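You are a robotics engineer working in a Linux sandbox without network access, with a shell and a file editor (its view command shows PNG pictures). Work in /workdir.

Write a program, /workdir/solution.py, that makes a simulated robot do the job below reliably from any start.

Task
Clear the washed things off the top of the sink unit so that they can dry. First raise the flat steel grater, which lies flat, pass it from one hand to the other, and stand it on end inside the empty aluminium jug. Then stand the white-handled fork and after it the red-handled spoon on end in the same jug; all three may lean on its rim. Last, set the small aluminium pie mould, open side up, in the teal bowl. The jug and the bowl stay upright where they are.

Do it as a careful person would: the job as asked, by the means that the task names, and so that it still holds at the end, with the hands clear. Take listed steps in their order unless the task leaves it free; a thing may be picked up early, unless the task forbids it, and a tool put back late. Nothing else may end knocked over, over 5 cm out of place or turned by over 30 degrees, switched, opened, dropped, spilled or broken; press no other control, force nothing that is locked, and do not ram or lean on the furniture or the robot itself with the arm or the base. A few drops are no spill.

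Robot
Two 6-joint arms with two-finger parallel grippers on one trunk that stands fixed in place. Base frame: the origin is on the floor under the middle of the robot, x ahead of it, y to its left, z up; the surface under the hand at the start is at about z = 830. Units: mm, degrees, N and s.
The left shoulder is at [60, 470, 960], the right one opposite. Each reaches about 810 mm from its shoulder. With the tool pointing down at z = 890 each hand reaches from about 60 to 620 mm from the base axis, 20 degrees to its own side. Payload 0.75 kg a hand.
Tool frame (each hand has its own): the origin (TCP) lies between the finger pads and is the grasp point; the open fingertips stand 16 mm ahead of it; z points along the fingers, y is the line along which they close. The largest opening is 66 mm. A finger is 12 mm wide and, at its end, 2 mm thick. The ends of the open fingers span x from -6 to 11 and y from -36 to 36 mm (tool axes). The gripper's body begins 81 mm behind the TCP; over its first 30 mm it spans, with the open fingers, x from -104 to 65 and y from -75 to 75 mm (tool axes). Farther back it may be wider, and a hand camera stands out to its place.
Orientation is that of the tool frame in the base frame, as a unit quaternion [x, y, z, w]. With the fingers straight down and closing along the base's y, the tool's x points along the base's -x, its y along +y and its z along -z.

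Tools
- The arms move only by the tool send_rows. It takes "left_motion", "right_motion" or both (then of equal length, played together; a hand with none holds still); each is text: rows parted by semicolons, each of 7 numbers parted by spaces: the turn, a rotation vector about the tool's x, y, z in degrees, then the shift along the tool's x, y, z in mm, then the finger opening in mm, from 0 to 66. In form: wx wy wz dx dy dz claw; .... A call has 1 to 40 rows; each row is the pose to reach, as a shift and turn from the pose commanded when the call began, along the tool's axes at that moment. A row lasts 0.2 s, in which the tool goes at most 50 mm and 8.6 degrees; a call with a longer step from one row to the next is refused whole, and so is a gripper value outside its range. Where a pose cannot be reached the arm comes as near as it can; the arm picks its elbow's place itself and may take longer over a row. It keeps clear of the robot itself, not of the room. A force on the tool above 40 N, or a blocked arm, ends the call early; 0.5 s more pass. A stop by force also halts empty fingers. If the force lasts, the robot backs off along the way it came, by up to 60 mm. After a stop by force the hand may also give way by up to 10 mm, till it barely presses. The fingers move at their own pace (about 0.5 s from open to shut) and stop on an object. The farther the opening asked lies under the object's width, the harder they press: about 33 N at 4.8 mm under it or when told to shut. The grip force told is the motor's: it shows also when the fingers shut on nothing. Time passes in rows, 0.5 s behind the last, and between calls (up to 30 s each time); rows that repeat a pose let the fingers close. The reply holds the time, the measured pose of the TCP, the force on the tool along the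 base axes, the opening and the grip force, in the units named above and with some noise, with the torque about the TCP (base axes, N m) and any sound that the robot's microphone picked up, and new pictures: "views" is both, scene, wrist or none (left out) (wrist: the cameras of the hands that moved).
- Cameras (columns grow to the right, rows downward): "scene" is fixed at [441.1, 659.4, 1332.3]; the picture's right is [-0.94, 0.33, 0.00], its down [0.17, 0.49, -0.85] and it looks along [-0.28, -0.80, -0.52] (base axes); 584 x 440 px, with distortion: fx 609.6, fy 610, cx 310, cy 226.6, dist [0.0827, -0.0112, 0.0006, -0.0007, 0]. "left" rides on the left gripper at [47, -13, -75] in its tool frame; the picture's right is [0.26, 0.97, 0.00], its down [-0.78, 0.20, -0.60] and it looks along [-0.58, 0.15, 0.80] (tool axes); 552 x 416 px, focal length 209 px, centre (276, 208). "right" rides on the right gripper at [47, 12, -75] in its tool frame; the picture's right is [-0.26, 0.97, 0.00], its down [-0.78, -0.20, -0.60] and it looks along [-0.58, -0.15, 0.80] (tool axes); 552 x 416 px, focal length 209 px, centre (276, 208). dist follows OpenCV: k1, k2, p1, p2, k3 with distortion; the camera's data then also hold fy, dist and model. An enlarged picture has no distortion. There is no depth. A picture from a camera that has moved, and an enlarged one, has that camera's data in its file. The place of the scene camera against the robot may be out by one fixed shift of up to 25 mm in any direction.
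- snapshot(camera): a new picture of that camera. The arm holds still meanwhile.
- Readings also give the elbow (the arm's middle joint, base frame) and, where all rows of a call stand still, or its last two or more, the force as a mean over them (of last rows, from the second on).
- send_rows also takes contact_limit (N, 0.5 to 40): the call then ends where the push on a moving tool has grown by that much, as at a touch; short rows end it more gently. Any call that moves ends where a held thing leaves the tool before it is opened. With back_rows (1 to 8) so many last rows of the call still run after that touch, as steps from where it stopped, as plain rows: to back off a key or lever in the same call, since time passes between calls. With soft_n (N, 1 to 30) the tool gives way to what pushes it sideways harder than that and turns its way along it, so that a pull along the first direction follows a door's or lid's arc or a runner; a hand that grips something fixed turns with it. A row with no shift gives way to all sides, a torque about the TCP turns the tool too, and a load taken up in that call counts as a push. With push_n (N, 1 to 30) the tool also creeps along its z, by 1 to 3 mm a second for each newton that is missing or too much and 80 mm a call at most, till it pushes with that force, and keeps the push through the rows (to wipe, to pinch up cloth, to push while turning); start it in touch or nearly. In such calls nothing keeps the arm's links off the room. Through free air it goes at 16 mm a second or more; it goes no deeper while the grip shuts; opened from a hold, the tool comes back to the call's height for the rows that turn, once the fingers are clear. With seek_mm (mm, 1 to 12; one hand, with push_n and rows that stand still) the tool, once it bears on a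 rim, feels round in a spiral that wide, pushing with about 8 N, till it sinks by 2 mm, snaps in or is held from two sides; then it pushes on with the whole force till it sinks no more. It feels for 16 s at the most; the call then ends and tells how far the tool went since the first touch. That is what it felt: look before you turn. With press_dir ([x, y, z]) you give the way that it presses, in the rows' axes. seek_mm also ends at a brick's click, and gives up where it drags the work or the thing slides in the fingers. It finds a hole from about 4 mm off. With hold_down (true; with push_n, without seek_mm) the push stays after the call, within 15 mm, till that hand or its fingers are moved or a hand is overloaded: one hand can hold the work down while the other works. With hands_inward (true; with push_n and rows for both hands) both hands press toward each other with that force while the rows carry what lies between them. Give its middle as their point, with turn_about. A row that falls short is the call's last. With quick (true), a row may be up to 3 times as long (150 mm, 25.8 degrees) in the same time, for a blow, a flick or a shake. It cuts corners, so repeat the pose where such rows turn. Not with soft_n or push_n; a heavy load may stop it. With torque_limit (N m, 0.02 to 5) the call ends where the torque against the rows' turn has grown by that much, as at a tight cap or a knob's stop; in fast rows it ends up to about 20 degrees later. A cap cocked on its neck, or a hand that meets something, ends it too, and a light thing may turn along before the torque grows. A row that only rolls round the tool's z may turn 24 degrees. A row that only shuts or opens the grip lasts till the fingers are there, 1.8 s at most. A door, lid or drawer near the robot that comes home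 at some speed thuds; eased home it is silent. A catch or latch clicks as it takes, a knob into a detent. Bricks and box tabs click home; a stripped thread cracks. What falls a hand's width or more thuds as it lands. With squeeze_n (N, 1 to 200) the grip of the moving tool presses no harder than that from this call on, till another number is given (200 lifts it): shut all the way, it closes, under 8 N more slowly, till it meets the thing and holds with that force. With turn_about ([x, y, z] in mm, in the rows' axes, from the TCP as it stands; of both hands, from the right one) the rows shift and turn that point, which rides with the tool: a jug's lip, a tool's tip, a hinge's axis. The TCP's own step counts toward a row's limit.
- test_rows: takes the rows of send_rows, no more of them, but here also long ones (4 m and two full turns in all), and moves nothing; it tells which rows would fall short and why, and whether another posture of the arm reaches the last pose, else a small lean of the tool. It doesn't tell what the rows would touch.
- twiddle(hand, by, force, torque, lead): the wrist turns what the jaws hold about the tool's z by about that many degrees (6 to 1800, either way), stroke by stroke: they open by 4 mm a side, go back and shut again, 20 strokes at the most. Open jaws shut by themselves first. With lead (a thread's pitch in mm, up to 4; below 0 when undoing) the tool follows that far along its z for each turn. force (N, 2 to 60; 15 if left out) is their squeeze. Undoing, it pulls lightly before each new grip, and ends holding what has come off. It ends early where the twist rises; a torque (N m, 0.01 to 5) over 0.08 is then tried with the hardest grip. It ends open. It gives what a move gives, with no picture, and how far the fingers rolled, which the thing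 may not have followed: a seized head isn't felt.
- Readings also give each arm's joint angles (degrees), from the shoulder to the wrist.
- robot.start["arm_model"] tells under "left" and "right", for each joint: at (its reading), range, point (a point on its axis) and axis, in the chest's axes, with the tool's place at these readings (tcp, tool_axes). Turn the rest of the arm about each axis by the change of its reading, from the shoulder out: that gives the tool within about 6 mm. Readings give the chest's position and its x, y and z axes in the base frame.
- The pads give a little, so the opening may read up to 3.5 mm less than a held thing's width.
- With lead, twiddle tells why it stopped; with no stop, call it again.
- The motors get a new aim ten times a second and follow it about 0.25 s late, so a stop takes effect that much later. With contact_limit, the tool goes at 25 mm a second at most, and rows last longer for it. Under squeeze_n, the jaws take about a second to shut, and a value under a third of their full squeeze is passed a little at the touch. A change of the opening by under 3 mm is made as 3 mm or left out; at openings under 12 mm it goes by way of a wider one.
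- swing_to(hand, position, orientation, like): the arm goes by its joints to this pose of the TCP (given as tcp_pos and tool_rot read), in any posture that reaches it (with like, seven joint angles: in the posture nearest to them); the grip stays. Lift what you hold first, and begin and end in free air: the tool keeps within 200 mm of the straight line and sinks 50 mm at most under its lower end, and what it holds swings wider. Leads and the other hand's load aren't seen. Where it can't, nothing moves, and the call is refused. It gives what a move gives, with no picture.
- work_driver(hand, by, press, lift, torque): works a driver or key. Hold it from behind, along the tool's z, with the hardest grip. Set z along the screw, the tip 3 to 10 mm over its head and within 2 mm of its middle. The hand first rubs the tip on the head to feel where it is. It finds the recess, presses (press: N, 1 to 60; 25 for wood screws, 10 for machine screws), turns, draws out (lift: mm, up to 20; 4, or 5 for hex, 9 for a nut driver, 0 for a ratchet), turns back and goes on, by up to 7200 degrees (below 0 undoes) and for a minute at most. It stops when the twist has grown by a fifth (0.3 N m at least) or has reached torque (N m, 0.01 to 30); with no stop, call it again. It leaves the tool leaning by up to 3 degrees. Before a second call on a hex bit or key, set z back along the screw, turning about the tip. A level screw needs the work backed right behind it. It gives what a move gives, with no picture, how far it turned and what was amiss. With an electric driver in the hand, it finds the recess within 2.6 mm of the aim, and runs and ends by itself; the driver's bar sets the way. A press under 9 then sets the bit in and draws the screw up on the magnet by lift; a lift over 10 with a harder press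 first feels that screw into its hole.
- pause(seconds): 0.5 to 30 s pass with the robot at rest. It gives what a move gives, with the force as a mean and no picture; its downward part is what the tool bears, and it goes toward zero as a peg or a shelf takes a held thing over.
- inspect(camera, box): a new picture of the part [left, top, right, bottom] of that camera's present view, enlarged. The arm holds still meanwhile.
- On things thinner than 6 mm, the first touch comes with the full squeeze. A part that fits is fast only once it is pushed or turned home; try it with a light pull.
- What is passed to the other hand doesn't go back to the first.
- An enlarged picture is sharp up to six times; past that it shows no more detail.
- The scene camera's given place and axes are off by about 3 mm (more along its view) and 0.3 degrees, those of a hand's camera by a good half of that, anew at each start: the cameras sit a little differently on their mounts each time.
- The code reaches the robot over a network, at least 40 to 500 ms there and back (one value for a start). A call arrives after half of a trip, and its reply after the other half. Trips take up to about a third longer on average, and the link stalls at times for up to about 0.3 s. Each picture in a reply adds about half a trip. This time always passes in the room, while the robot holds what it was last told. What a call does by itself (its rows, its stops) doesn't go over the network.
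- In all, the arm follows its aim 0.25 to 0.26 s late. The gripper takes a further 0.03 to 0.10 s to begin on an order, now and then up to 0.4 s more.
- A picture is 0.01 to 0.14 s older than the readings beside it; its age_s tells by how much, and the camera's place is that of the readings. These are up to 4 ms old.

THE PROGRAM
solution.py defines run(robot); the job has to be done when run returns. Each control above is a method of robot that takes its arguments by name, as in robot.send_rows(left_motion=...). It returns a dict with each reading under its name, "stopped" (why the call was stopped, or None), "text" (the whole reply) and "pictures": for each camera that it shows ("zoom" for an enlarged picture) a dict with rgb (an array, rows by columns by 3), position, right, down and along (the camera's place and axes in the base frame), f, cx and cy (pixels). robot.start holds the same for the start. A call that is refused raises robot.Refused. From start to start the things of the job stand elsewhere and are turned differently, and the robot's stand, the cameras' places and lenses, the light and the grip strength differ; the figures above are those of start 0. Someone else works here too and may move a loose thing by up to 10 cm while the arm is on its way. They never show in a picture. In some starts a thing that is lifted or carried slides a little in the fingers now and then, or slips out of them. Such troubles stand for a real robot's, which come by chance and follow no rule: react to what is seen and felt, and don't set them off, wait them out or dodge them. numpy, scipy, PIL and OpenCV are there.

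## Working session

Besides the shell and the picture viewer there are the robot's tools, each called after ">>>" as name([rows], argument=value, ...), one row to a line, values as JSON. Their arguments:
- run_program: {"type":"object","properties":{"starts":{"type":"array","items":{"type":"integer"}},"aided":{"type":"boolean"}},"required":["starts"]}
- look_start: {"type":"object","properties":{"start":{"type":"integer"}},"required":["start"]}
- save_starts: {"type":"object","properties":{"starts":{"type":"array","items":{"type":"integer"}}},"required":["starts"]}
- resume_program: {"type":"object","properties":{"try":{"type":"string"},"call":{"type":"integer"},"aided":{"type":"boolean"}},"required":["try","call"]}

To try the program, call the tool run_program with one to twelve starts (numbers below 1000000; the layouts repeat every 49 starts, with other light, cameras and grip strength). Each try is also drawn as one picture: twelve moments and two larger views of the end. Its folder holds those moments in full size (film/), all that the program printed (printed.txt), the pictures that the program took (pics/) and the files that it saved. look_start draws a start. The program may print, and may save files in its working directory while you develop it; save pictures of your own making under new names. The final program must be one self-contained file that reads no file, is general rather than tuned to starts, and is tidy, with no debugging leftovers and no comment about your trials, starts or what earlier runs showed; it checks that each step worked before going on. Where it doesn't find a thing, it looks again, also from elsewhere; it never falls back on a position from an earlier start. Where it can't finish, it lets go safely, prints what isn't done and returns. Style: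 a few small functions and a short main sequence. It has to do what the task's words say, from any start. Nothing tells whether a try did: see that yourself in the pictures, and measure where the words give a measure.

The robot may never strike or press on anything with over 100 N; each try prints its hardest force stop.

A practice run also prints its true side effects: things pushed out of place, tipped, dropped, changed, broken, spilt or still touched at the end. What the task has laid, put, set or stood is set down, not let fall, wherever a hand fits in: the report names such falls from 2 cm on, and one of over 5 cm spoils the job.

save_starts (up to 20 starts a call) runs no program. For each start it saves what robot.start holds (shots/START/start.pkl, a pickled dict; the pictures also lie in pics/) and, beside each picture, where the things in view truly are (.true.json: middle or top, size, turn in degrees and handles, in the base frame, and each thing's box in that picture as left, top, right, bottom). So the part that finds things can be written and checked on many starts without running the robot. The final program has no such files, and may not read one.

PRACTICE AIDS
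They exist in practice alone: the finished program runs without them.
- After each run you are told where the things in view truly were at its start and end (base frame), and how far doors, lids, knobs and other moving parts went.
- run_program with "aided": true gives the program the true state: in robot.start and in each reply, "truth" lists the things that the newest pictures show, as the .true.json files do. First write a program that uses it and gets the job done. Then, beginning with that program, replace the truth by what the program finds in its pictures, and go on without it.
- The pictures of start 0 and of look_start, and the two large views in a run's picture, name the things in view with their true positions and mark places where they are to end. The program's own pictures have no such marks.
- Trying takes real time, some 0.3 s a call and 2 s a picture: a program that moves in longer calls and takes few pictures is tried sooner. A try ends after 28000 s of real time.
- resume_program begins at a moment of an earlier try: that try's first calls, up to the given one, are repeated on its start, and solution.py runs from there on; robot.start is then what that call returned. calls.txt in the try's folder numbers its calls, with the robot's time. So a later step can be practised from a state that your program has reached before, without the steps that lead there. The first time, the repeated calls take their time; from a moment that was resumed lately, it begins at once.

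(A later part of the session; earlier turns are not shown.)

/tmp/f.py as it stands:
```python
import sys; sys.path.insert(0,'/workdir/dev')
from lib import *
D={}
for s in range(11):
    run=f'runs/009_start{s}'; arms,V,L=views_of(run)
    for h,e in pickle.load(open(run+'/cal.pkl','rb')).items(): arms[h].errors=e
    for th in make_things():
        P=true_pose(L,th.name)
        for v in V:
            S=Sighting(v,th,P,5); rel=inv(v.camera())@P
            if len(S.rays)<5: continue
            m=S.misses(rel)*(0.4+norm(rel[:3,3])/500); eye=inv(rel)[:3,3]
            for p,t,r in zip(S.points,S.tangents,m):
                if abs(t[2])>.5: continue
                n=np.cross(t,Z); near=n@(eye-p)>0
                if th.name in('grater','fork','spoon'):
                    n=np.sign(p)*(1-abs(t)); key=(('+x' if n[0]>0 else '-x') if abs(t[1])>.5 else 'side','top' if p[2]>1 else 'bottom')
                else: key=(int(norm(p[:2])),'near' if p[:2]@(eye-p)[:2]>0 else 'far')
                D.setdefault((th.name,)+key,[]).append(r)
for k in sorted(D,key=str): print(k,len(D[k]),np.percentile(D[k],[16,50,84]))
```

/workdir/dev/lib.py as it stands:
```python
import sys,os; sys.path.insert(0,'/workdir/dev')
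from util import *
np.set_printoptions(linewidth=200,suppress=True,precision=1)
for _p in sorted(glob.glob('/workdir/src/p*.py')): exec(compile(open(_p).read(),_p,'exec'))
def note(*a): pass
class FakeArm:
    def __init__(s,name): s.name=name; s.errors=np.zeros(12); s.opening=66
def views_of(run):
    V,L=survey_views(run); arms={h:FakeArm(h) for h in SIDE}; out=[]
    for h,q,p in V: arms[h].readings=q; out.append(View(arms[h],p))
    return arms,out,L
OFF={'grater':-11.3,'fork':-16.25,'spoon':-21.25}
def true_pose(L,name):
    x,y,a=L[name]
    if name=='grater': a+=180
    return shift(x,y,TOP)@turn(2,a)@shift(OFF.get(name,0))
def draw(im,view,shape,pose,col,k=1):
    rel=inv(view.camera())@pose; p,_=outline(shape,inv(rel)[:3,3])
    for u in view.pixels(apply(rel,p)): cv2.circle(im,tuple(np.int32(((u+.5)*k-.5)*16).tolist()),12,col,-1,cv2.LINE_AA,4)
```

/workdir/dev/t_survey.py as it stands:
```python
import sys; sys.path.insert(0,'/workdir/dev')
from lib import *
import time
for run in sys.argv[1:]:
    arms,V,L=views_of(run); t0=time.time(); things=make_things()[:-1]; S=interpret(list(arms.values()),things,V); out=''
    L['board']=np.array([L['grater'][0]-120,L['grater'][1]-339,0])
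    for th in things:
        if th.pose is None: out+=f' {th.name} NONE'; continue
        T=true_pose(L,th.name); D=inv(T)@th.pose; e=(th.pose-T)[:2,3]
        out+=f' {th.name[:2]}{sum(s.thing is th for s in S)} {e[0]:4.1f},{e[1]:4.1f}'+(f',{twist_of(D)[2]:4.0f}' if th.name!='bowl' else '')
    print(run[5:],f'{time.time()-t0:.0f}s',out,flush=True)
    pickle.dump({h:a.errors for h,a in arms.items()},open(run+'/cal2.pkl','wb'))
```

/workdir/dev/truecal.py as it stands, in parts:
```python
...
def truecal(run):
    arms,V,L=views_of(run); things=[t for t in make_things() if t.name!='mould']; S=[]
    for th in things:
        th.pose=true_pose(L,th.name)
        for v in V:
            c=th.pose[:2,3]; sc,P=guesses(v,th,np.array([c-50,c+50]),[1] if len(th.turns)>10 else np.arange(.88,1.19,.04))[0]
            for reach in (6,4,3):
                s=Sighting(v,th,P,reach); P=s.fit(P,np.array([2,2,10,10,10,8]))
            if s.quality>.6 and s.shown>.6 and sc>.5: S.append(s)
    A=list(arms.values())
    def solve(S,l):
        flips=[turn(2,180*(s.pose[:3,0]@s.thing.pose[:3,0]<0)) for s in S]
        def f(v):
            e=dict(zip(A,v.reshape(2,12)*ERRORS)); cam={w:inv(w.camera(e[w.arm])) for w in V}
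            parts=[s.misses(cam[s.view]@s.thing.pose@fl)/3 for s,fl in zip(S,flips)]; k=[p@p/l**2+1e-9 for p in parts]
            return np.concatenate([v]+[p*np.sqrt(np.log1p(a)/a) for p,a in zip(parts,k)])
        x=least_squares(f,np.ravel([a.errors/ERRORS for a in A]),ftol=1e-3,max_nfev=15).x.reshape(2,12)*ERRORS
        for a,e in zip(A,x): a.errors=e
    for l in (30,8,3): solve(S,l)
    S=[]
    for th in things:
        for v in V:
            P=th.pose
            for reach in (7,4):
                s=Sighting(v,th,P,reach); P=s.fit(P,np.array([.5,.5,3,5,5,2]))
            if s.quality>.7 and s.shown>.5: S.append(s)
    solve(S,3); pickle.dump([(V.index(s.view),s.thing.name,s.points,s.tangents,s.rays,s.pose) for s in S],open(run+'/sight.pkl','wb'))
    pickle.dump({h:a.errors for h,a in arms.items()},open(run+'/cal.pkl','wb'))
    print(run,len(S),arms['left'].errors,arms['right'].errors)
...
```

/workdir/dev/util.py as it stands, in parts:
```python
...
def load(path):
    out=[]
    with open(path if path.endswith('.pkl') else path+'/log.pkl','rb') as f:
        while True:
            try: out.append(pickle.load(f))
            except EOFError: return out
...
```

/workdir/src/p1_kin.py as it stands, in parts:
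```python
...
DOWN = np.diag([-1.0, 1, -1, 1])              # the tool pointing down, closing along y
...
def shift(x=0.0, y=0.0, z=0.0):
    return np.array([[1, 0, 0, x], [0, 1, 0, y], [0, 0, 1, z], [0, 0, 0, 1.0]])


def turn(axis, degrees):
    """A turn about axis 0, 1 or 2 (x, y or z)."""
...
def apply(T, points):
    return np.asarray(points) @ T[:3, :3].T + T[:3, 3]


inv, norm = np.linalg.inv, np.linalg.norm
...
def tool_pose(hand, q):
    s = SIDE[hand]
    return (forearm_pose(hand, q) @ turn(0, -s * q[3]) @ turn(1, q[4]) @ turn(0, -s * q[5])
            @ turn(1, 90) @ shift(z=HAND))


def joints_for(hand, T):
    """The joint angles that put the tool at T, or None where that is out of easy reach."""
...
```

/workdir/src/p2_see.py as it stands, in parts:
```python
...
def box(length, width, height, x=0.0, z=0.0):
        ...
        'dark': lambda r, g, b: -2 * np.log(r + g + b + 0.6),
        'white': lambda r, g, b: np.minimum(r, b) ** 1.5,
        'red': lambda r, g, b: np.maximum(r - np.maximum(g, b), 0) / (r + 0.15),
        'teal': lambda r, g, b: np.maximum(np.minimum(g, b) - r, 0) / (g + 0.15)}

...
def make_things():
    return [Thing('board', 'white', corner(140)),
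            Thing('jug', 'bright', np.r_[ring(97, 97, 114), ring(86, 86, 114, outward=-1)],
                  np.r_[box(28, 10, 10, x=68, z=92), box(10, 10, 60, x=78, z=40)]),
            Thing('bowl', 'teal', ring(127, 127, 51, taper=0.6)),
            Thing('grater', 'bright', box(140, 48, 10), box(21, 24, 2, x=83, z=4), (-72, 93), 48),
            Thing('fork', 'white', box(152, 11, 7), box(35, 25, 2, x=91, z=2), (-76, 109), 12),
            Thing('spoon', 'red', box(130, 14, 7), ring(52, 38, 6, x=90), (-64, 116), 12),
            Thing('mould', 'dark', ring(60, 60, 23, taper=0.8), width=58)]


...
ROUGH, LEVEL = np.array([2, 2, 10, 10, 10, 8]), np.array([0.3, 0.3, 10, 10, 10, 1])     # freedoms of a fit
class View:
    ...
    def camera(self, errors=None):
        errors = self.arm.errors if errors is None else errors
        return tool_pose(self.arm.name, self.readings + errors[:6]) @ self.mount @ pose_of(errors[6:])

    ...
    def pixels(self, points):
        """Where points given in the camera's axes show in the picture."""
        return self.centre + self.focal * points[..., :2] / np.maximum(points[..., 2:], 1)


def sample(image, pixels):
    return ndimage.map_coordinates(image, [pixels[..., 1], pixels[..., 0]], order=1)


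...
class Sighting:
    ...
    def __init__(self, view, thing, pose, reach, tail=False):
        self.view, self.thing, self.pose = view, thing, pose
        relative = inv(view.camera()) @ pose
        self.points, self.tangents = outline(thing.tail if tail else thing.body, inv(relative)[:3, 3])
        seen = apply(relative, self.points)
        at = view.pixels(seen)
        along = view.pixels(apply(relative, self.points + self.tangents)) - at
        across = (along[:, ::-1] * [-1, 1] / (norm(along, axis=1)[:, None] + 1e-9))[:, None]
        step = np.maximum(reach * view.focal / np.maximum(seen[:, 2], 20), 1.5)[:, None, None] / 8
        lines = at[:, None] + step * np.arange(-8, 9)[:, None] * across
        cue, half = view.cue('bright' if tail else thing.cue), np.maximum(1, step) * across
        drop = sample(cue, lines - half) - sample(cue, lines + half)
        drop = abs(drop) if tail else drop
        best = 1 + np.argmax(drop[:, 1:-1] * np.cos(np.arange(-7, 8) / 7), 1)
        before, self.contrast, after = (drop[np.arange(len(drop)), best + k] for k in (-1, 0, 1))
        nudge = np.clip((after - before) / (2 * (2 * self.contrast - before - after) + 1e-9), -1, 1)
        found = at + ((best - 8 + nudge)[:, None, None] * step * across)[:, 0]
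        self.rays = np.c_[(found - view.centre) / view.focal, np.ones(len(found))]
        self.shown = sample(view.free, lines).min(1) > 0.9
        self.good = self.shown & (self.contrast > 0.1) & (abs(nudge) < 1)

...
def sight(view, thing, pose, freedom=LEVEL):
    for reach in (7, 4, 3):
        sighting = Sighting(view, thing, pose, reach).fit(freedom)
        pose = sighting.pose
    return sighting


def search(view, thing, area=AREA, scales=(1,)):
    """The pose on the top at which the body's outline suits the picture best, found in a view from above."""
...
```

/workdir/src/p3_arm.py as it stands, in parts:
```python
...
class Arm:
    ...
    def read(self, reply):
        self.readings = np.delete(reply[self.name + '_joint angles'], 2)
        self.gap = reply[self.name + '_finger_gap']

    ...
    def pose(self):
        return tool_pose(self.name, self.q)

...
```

```bash
cd /workdir; cat > /tmp/i.py <<'E'
import sys; sys.path.insert(0,'/workdir/dev')
from lib import *
ims=[]
for s in (1,7):
    run=f'runs/009_start{s}'; arms,V,L=views_of(run)
    for h,e in pickle.load(open(run+'/cal.pkl','rb')).items(): arms[h].errors=e
    for th in make_things()[1:-1]:
        T=true_pose(L,th.name); print(s,th.name.ljust(7),end=' ')
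        for v in V:
            S=sight(v,th,T); print(f'{S.quality:.2f}/{S.shown.mean():.1f}' if S.shown.mean()>.4 else '   -    ',end=' ')
            if S.shown.mean()>.8 and S.quality<.7:
                k=3; im=cv2.resize(v.rgb,None,fx=k,fy=k,interpolation=cv2.INTER_CUBIC)
                for r,g,sh in zip(S.rays,S.good,S.shown):
                    if sh: cv2.circle(im,tuple(np.int32((r[:2]*v.focal+v.centre+.5)*k).tolist()),2,(0,255,0) if g else (0,100,255),-1)
                c=np.clip(v.pixels(apply(inv(v.camera()),T[:3,3]+Z*th.body[:,0,2].max())).astype(int),55,[497,361])*k
                ims.append(im[c[1]-165:c[1]+165,c[0]-165:c[0]+165])
        print()
ims=ims[:15]
while len(ims)%5: ims.append(ims[0]*0)
cv2.imwrite('v/w.png',np.vstack([np.hstack(ims[i:i+5]) for i in range(0,len(ims),5)])[...,::-1])
E
OMP_NUM_THREADS=1 timeout 200 python3 /tmp/i.py
```

```text
1 jug     0.95/0.8 0.78/1.0 0.77/0.7 0.90/1.0 0.85/0.6 0.89/1.0 0.57/1.0 0.69/0.4 0.74/0.8 0.53/1.0 
1 bowl       -     0.78/1.0 0.71/0.7 0.73/0.6    -        -     0.83/1.0    -        -     0.72/1.0 
1 grater  0.76/1.0 0.85/1.0    -     0.76/0.8 0.67/1.0 0.44/0.7 0.56/1.0    -     0.48/1.0 0.53/1.0 
1 fork    0.57/1.0 0.87/1.0    -     0.73/1.0 0.57/1.0    -     0.34/0.7 0.68/1.0 0.45/1.0 0.29/1.0 
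1 spoon   0.86/1.0 0.34/1.0 0.47/1.0 0.55/0.4 0.48/1.0 0.41/1.0 0.43/1.0 0.47/1.0 0.59/0.6 0.45/1.0 
7 jug     0.79/1.0 0.79/1.0 0.81/1.0 0.90/0.7 0.90/0.8 0.76/1.0 0.61/1.0 0.69/0.6 0.70/0.9 0.61/1.0 
7 bowl       -     0.26/1.0 0.72/0.7    -        -        -     0.39/0.9    -        -     0.67/1.0 
7 grater  0.80/1.0 0.77/1.0    -     0.82/1.0 0.82/1.0 0.68/1.0 0.33/1.0    -     0.33/1.0 0.41/1.0 
7 fork    0.73/1.0 1.00/0.7 0.69/0.6 0.68/1.0 0.68/1.0 0.33/1.0 0.31/0.8 0.72/1.0 0.45/0.7 0.38/0.7 
7 spoon   0.84/0.6 0.33/1.0 0.69/1.0 0.57/1.0 0.74/1.0 0.57/1.0 0.20/0.6 0.38/1.0 0.67/1.0 0.57/0.5 
```

View /workdir/v/w.png

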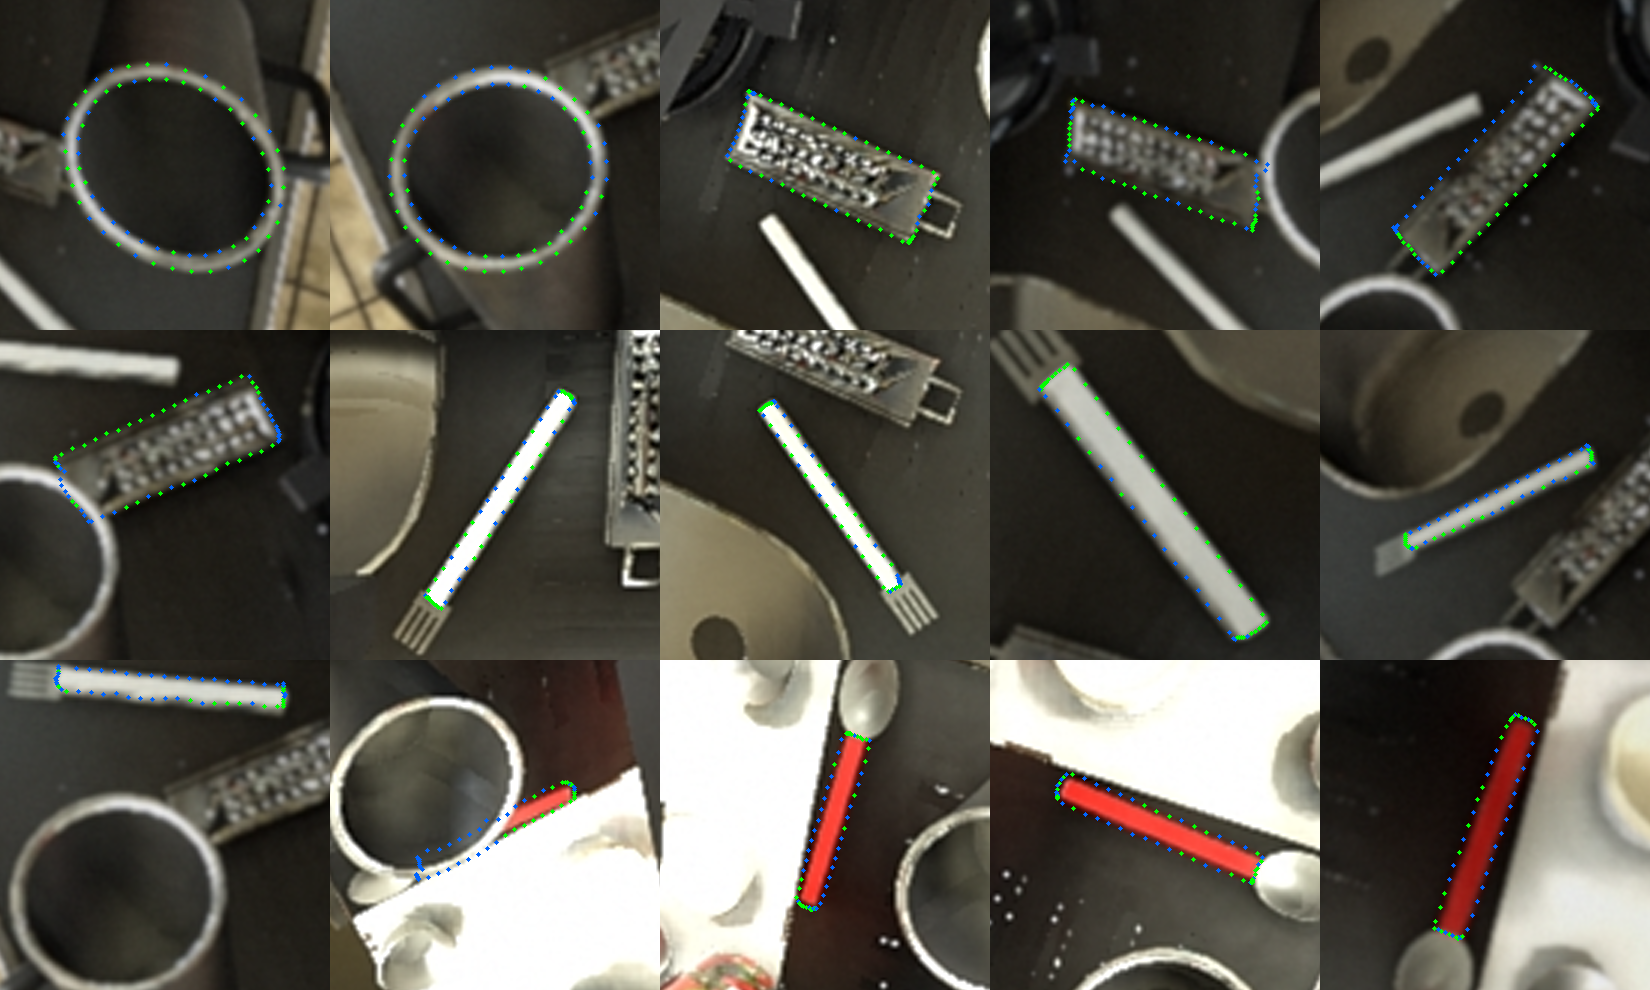

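```bash
cd /workdir; python3 - <<'E'
s=open('/workdir/src/p2_see.py').read()
s=s.replace('''        drop = sample(cue, lines - half) - sample(cue, lines + half)
        drop = abs(drop) if tail else drop
        best = 1 + np.argmax(drop[:, 1:-1] * np.cos(np.arange(-7, 8) / 7), 1)
''','''        drop = (sample(cue, lines - half) - sample(cue, lines + half)) * np.cos(np.arange(-8, 9) / 9)
        drop = abs(drop) if tail else drop
        best = 1 + np.argmax(drop[:, 1:-1], 1)
''')
s=s.replace("np.minimum(r, b) ** 1.5","np.minimum(r, b)").replace("np.maximum(r - np.maximum(g, b), 0) / (r + 0.15)","1.5 * np.maximum(r - np.maximum(g, b), 0)").replace("np.maximum(np.minimum(g, b) - r, 0) / (g + 0.15)","2 * np.maximum(np.minimum(g, b) - r, 0)")
s=s.replace("box(152, 11, 7)","box(153, 12, 7)").replace("box(130, 14, 7)","box(129, 12, 7)").replace("for reach in (7, 4, 3)","for reach in (7, 4.5, 4)")
s=s.replace("(self.contrast > 0.1)","(self.contrast > 0.07)")
open('/workdir/src/p2_see.py','w').write(s)
s=open('/workdir/dev/truecal.py').read()
a=s.index("            c=th.pose[:2,3]"); b=s.index("    A=list")
s=s[:a]+"""            c=th.pose[:2,3]; s=sight(v,th,search(v,th,np.array([c-50,c+50]),np.arange(.88,1.19,.04)),ROUGH)
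            if s.quality>.65 and s.whole>.4: S.append(s)
"""+s[b:]
a=s.index("            P=th.pose\n"); b=s.index("    pickle.dump({h")
s=s[:a]+"""            s=sight(v,th,th.pose)
            if s.quality>.7: S.append(s)
    solve(S,3)
"""+s[b:]
s=s.replace("t.name!='mould'","t.name not in('mould','board')")
open('/workdir/dev/truecal.py','w').write(s)
E
(OMP_NUM_THREADS=1 timeout 300 python3 dev/truecal.py runs/009_start{0,1,2,3,4,5} >/dev/null & OMP_NUM_THREADS=1 timeout 300 python3 dev/truecal.py runs/009_start{6,7,8,9,10} >/dev/null; wait)
sed -i 's/for th in make_things():/for th in make_things()[1:]:/; s/zip(S.points,S.tangents,m)/zip(S.points[S.good],S.tangents[S.good],m)/; s/if len(S.rays)<5: continue/if S.good.sum()<5: continue/' /tmp/f.py; OMP_NUM_THREADS=1 python3 /tmp/f.py;  OMP_NUM_THREADS=1 timeout 200 python3 /tmp/i.py
(OMP_NUM_THREADS=1 timeout 400 python3 dev/t_survey.py runs/009_start{0,1,2,3,4,5} > /tmp/o1 2>&1 &  OMP_NUM_THREADS=1 timeout 400 python3 dev/t_survey.py runs/009_start{6,7,8,9,10} >/tmp/o2 2>&1; wait); cat /tmp/o1 /tmp/o2 | tail -30
```

```text
('bowl', 63, 'far') 1010 [-1.4 -0.2  1.1]
('bowl', 63, 'near') 470 [-1.   0.1  1.5]
('fork', '+x', 'bottom') 299 [-1.3 -0.3  0.5]
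('fork', '+x', 'top') 309 [-1.5 -0.5  0.1]
('fork', '-x', 'bottom') 70 [-0.5  0.1  0.6]
('fork', '-x', 'top') 469 [-1.5 -0.7  0.1]
('fork', 'side', 'bottom') 1665 [-1.7 -0.8  0. ]
('fork', 'side', 'top') 1578 [-1.7 -0.7  0.2]
('grater', '+x', 'bottom') 666 [-1.7 -0.5  0.4]
('grater', '+x', 'top') 130 [-1.1 -0.2  0.5]
('grater', '-x', 'top') 840 [-1.8 -0.7  0.5]
('grater', 'side', 'bottom') 1234 [-3.  -0.6  0.8]
('grater', 'side', 'top') 1530 [-0.6  0.3  1.1]
('jug', 42, 'far') 361 [-0.8 -0.   0.7]
('jug', 42, 'near') 210 [-1.4 -0.4  0.6]
('jug', 43, 'far') 1793 [-0.9 -0.1  0.7]
('jug', 43, 'near') 1043 [-1.4 -0.4  0.7]
('jug', 48, 'far') 2116 [-0.1  0.8  1.6]
('jug', 48, 'near') 1187 [-0.5  0.4  1.2]
('mould', 29, 'far') 539 [-1.8 -0.7  0.4]
('mould', 29, 'near') 379 [-2.  -0.8  1.7]
('mould', 30, 'far') 776 [-1.9 -0.8  0.5]
('mould', 30, 'near') 515 [-2.  -0.6  2.2]
('spoon', '+x', 'bottom') 129 [-2.4 -1.4 -0.2]
('spoon', '+x', 'top') 520 [-1.1 -0.3  0.4]
('spoon', '-x', 'bottom') 127 [-0.8 -0.2  0.4]
('spoon', '-x', 'top') 448 [-1.  -0.4  0.3]
('spoon', 'side', 'bottom') 1467 [-1.2 -0.5  0.3]
('spoon', 'side', 'top') 1502 [-0.7 -0.1  0.5]
1 jug     1.00/0.8 0.92/1.0 1.00/0.8 1.00/1.0 1.00/0.7 0.97/1.0 1.00/1.0 0.89/0.4 0.98/0.8 1.00/1.0 
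1 bowl       -     1.00/1.0 1.00/0.7 1.00/0.5    -        -     1.00/1.0    -        -     1.00/1.0 
1 grater  1.00/1.0 1.00/1.0    -     1.00/0.8 0.98/1.0 0.67/0.7 0.89/1.0    -     0.95/1.0 0.92/1.0 
1 fork    1.00/1.0 0.97/1.0    -     1.00/1.0 0.98/1.0 0.87/0.4 1.00/0.7 0.98/1.0 0.95/1.0 0.98/1.0 
1 spoon   1.00/1.0 0.47/1.0 1.00/1.0 0.83/0.4 1.00/1.0 1.00/1.0 1.00/1.0 1.00/1.0 1.00/0.6 1.00/1.0 
7 jug     1.00/1.0 0.89/1.0 0.99/1.0 1.00/0.7 1.00/0.8 1.00/1.0 1.00/1.0 1.00/0.6 0.98/0.9 1.00/1.0 
7 bowl       -     1.00/1.0 1.00/0.7    -        -        -     1.00/0.9 0.88/0.4    -     1.00/1.0 
7 grater  1.00/1.0 0.98/1.0    -     0.98/1.0 1.00/1.0 1.00/1.0 0.62/1.0    -     0.68/1.0 0.74/1.0 
7 fork    1.00/1.0 1.00/0.7 1.00/0.6 1.00/1.0 0.98/1.0 0.97/1.0 1.00/0.8 1.00/1.0 1.00/0.7 0.93/0.7 
7 spoon   1.00/0.6 0.67/1.0 1.00/1.0 1.00/1.0 1.00/1.0 1.00/1.0 1.00/0.6 1.00/1.0 1.00/1.0 1.00/0.5 
009_start0 24s  bo8 -6.8, 0.5,  -0 ju9 -7.7, 2.1,  -1 bo5 -8.3, 0.3 gr5 -7.9, 2.6,  -0 fo7 -8.2, 3.2,  -0 sp10 -8.2, 1.0,   0
009_start1 25s  bo10  1.0,-0.2,  -0 ju10  2.0, 0.6,  -2 bo5 -0.8,-0.7 gr7  3.4, 0.9,  -0 fo9  3.9, 0.8,  -0 sp9  3.0,-0.8,  -1
009_start2 24s  bo9  3.2, 2.2,   0 ju10 -0.3, 2.5,   1 bo4  2.0, 3.1 gr8 -0.7, 4.3,   0 fo8 -2.0, 4.0,   0 sp9  0.9, 2.5,   0
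009_start3 27s  bo10  4.0, 1.3,   0 ju10  1.8, 3.3,   3 bo5  4.0, 1.3 gr7  1.9, 4.9,   0 fo8  0.5, 5.2,   1 sp9  3.0, 1.9,   0
009_start4 29s  bo8  1.9,-2.2,  -0 ju10  2.9,-2.0, 162 bo6 -0.5,-0.5 gr8  4.2,-0.3,  -0 fo9  4.5, 0.3,  -0 sp6  1.9,-1.6,  -1
009_start5 25s  bo8  1.1,-4.7,  -1 ju10  2.2,-3.5,  -0 bo5 -3.1,-7.1 gr9  4.1,-3.9,  -1 fo10  4.3,-3.5,  -0 sp7  2.3,-5.5,  -1
009_start6 19s  bo9 10.0, 3.4,   1 ju10  5.9, 4.1,  -1 bo6  9.9, 3.5 gr5  5.1, 6.2,   1 fo9  3.4, 5.7,   1 sp9  8.6, 4.6,   1
009_start7 24s  bo7  9.2, 4.2,   1 ju10  6.2, 6.4,  -3 bo5 11.9, 1.8 gr6  4.1, 8.5,   1 fo10  2.1, 7.5,   1 sp9  7.5, 4.4,   1
009_start8 23s  bo8  0.6,-1.8,  -0 ju9 -0.5,-0.3,   1 bo5 -3.8,-2.7 gr9  1.4, 0.2,  -0 fo7  1.4, 0.9,   0 sp9  0.3,-2.2,  -1
009_start9 24s  bo9  4.5,-3.1,  -0 ju10  6.6,-1.3,   1 bo4  2.4,-4.0 gr9  7.1,-1.1,  -0 fo10  7.0, 0.8,  -0 sp9  4.8,-3.0,  -1
009_start10 24s  bo9  1.5, 2.0,   1 ju10 -2.7, 4.3,   5 bo5  1.8, 3.0 gr5 -4.2, 5.0,   1 fo10 -5.2, 4.8,   1 sp9 -0.9, 2.7,   0
```

```bash
cd /workdir; cat >> dev/t_survey.py <<'E'
    pickle.dump({t.name:t.pose for t in things},open(run+'/poses2.pkl','wb'))
E
cat > dev/t_rel.py <<'E'
import sys; sys.path.insert(0,'/workdir/dev')
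from lib import *
A=[]
for run in sys.argv[1:]:
    arms,V,L=views_of(run); E=pickle.load(open(run+'/cal2.pkl','rb')); T=pickle.load(open(run+'/cal.pkl','rb')); P=pickle.load(open(run+'/poses2.pkl','rb'))
    def err(h,pose,name=None):
        q=joints_for(h,pose)
        if q is None: return np.full(3,np.nan)
        t=tool_pose(h,q-E[h][:6]+T[h][:6]); e=(t-pose)[:3,3]
        if name: e[:2]-=(true_pose(L,name)-P[name])[:2,3]
        return e
    at=lambda n,z:shift(*P[n][:2,3],z)
    row=[err('left',at('grater',848)@turn(1,-25)@DOWN@turn(2,180),'grater'),err('left',at('fork',848)@DOWN,'fork'),err('right',at('spoon',848)@DOWN,'spoon'),err('right',at('bowl',860)@DOWN,'bowl'),
     err('left',at('jug',980)@turn(2,-50)@turn(1,-65)@DOWN,'jug'),err('right',at('jug',980)@turn(2,40)@turn(1,-55)@DOWN,'jug'),
     err('left',shift(290,80,1000)@turn(2,-90)@turn(1,-70)@DOWN@turn(2,180))-err('right',shift(290,80,1050)@turn(2,90)@turn(1,-55)@DOWN)]
    A.append(row); print(run[5:],*[np.round(r).astype(int) for r in row])
print(np.sqrt(np.nanmean(np.square(A),0)).T)
E
(OMP_NUM_THREADS=1 timeout 400 python3 dev/t_survey.py runs/009_start{0,1,2,3,4,5} > /tmp/o1 2>&1 &  OMP_NUM_THREADS=1 timeout 400 python3 dev/t_survey.py runs/009_start{6,7,8,9,10} >/tmp/o2 2>&1; wait); python3 dev/t_rel.py runs/009_start{0,1,2,3,4,5,6,7,8,9,10} 2>/dev/null
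```

```text
009_start0 [-2  0  1] [-2  0  0] [-1  1  1] [-3 -3  2] [-3 -2  3] [0 2 2] [-3 -3  0]
009_start1 [ 2  1 -2] [ 3  0 -2] [ 1  0 -1] [-2  0 -1] [ 1  1 -2] [ 0  1 -1] [2 0 0]
009_start2 [-1  0  0] [-1  1  0] [ 1  0 -1] [ 0  2 -1] [-2 -2  1] [ 1  0 -2] [-3 -1  3]
009_start3 [ 0  1 -1] [ 0  1 -1] [ 1  0 -2] [ 1  1 -2] [-1 -1  0] [ 2  1 -3] [-2 -2  3]
009_start4 [ 3  1 -2] [ 3  1 -2] [ 0  0 -2] [ 0  1 -1] [ 3  0 -3] [ 2  0 -2] [ 3 -1  0]
009_start5 [ 3  0 -2] [ 3  0 -2] [ 1 -1  0] [ 0 -4  0] [ 3  0 -4] [0 1 1] [ 5 -1 -2]
009_start6 [ 0  1 -1] [ 0  2 -1] [ 2  1 -4] [ 2  3 -4] [-1  0 -1] [ 0  1 -7] [ 0 -1  6]
009_start7 [ 0  1 -1] [ 0  1 -1] [ 2 -1 -2] [ 3  2 -3] [-1 -1  0] [ 1  2 -5] [-2 -2  5]
009_start8 [ 2  1 -2] [ 2  1 -1] [ 1 -1 -1] [-2 -3  0] [ 0  0 -2] [1 2 0] [ 0 -2  0]
009_start9 [ 3 -1 -4] [ 3  2 -3] [ 0  0 -1] [ 1  0 -1] [ 3 -1 -5] [ 1  1 -2] [ 4 -1 -2]
009_start10 [-3  0  1] [-2  1  0] [ 0  0 -1] [ 1  0 -1] [-3 -2  3] [ 0  1 -2] [-3 -2  3]
[[2.2 2.1 1.3 1.8 2.3 0.9 2.8]
 [0.7 1.1 0.7 2.3 1.1 1.2 1.7]
 [1.9 1.3 1.8 1.8 2.5 3.2 3.1]]
```

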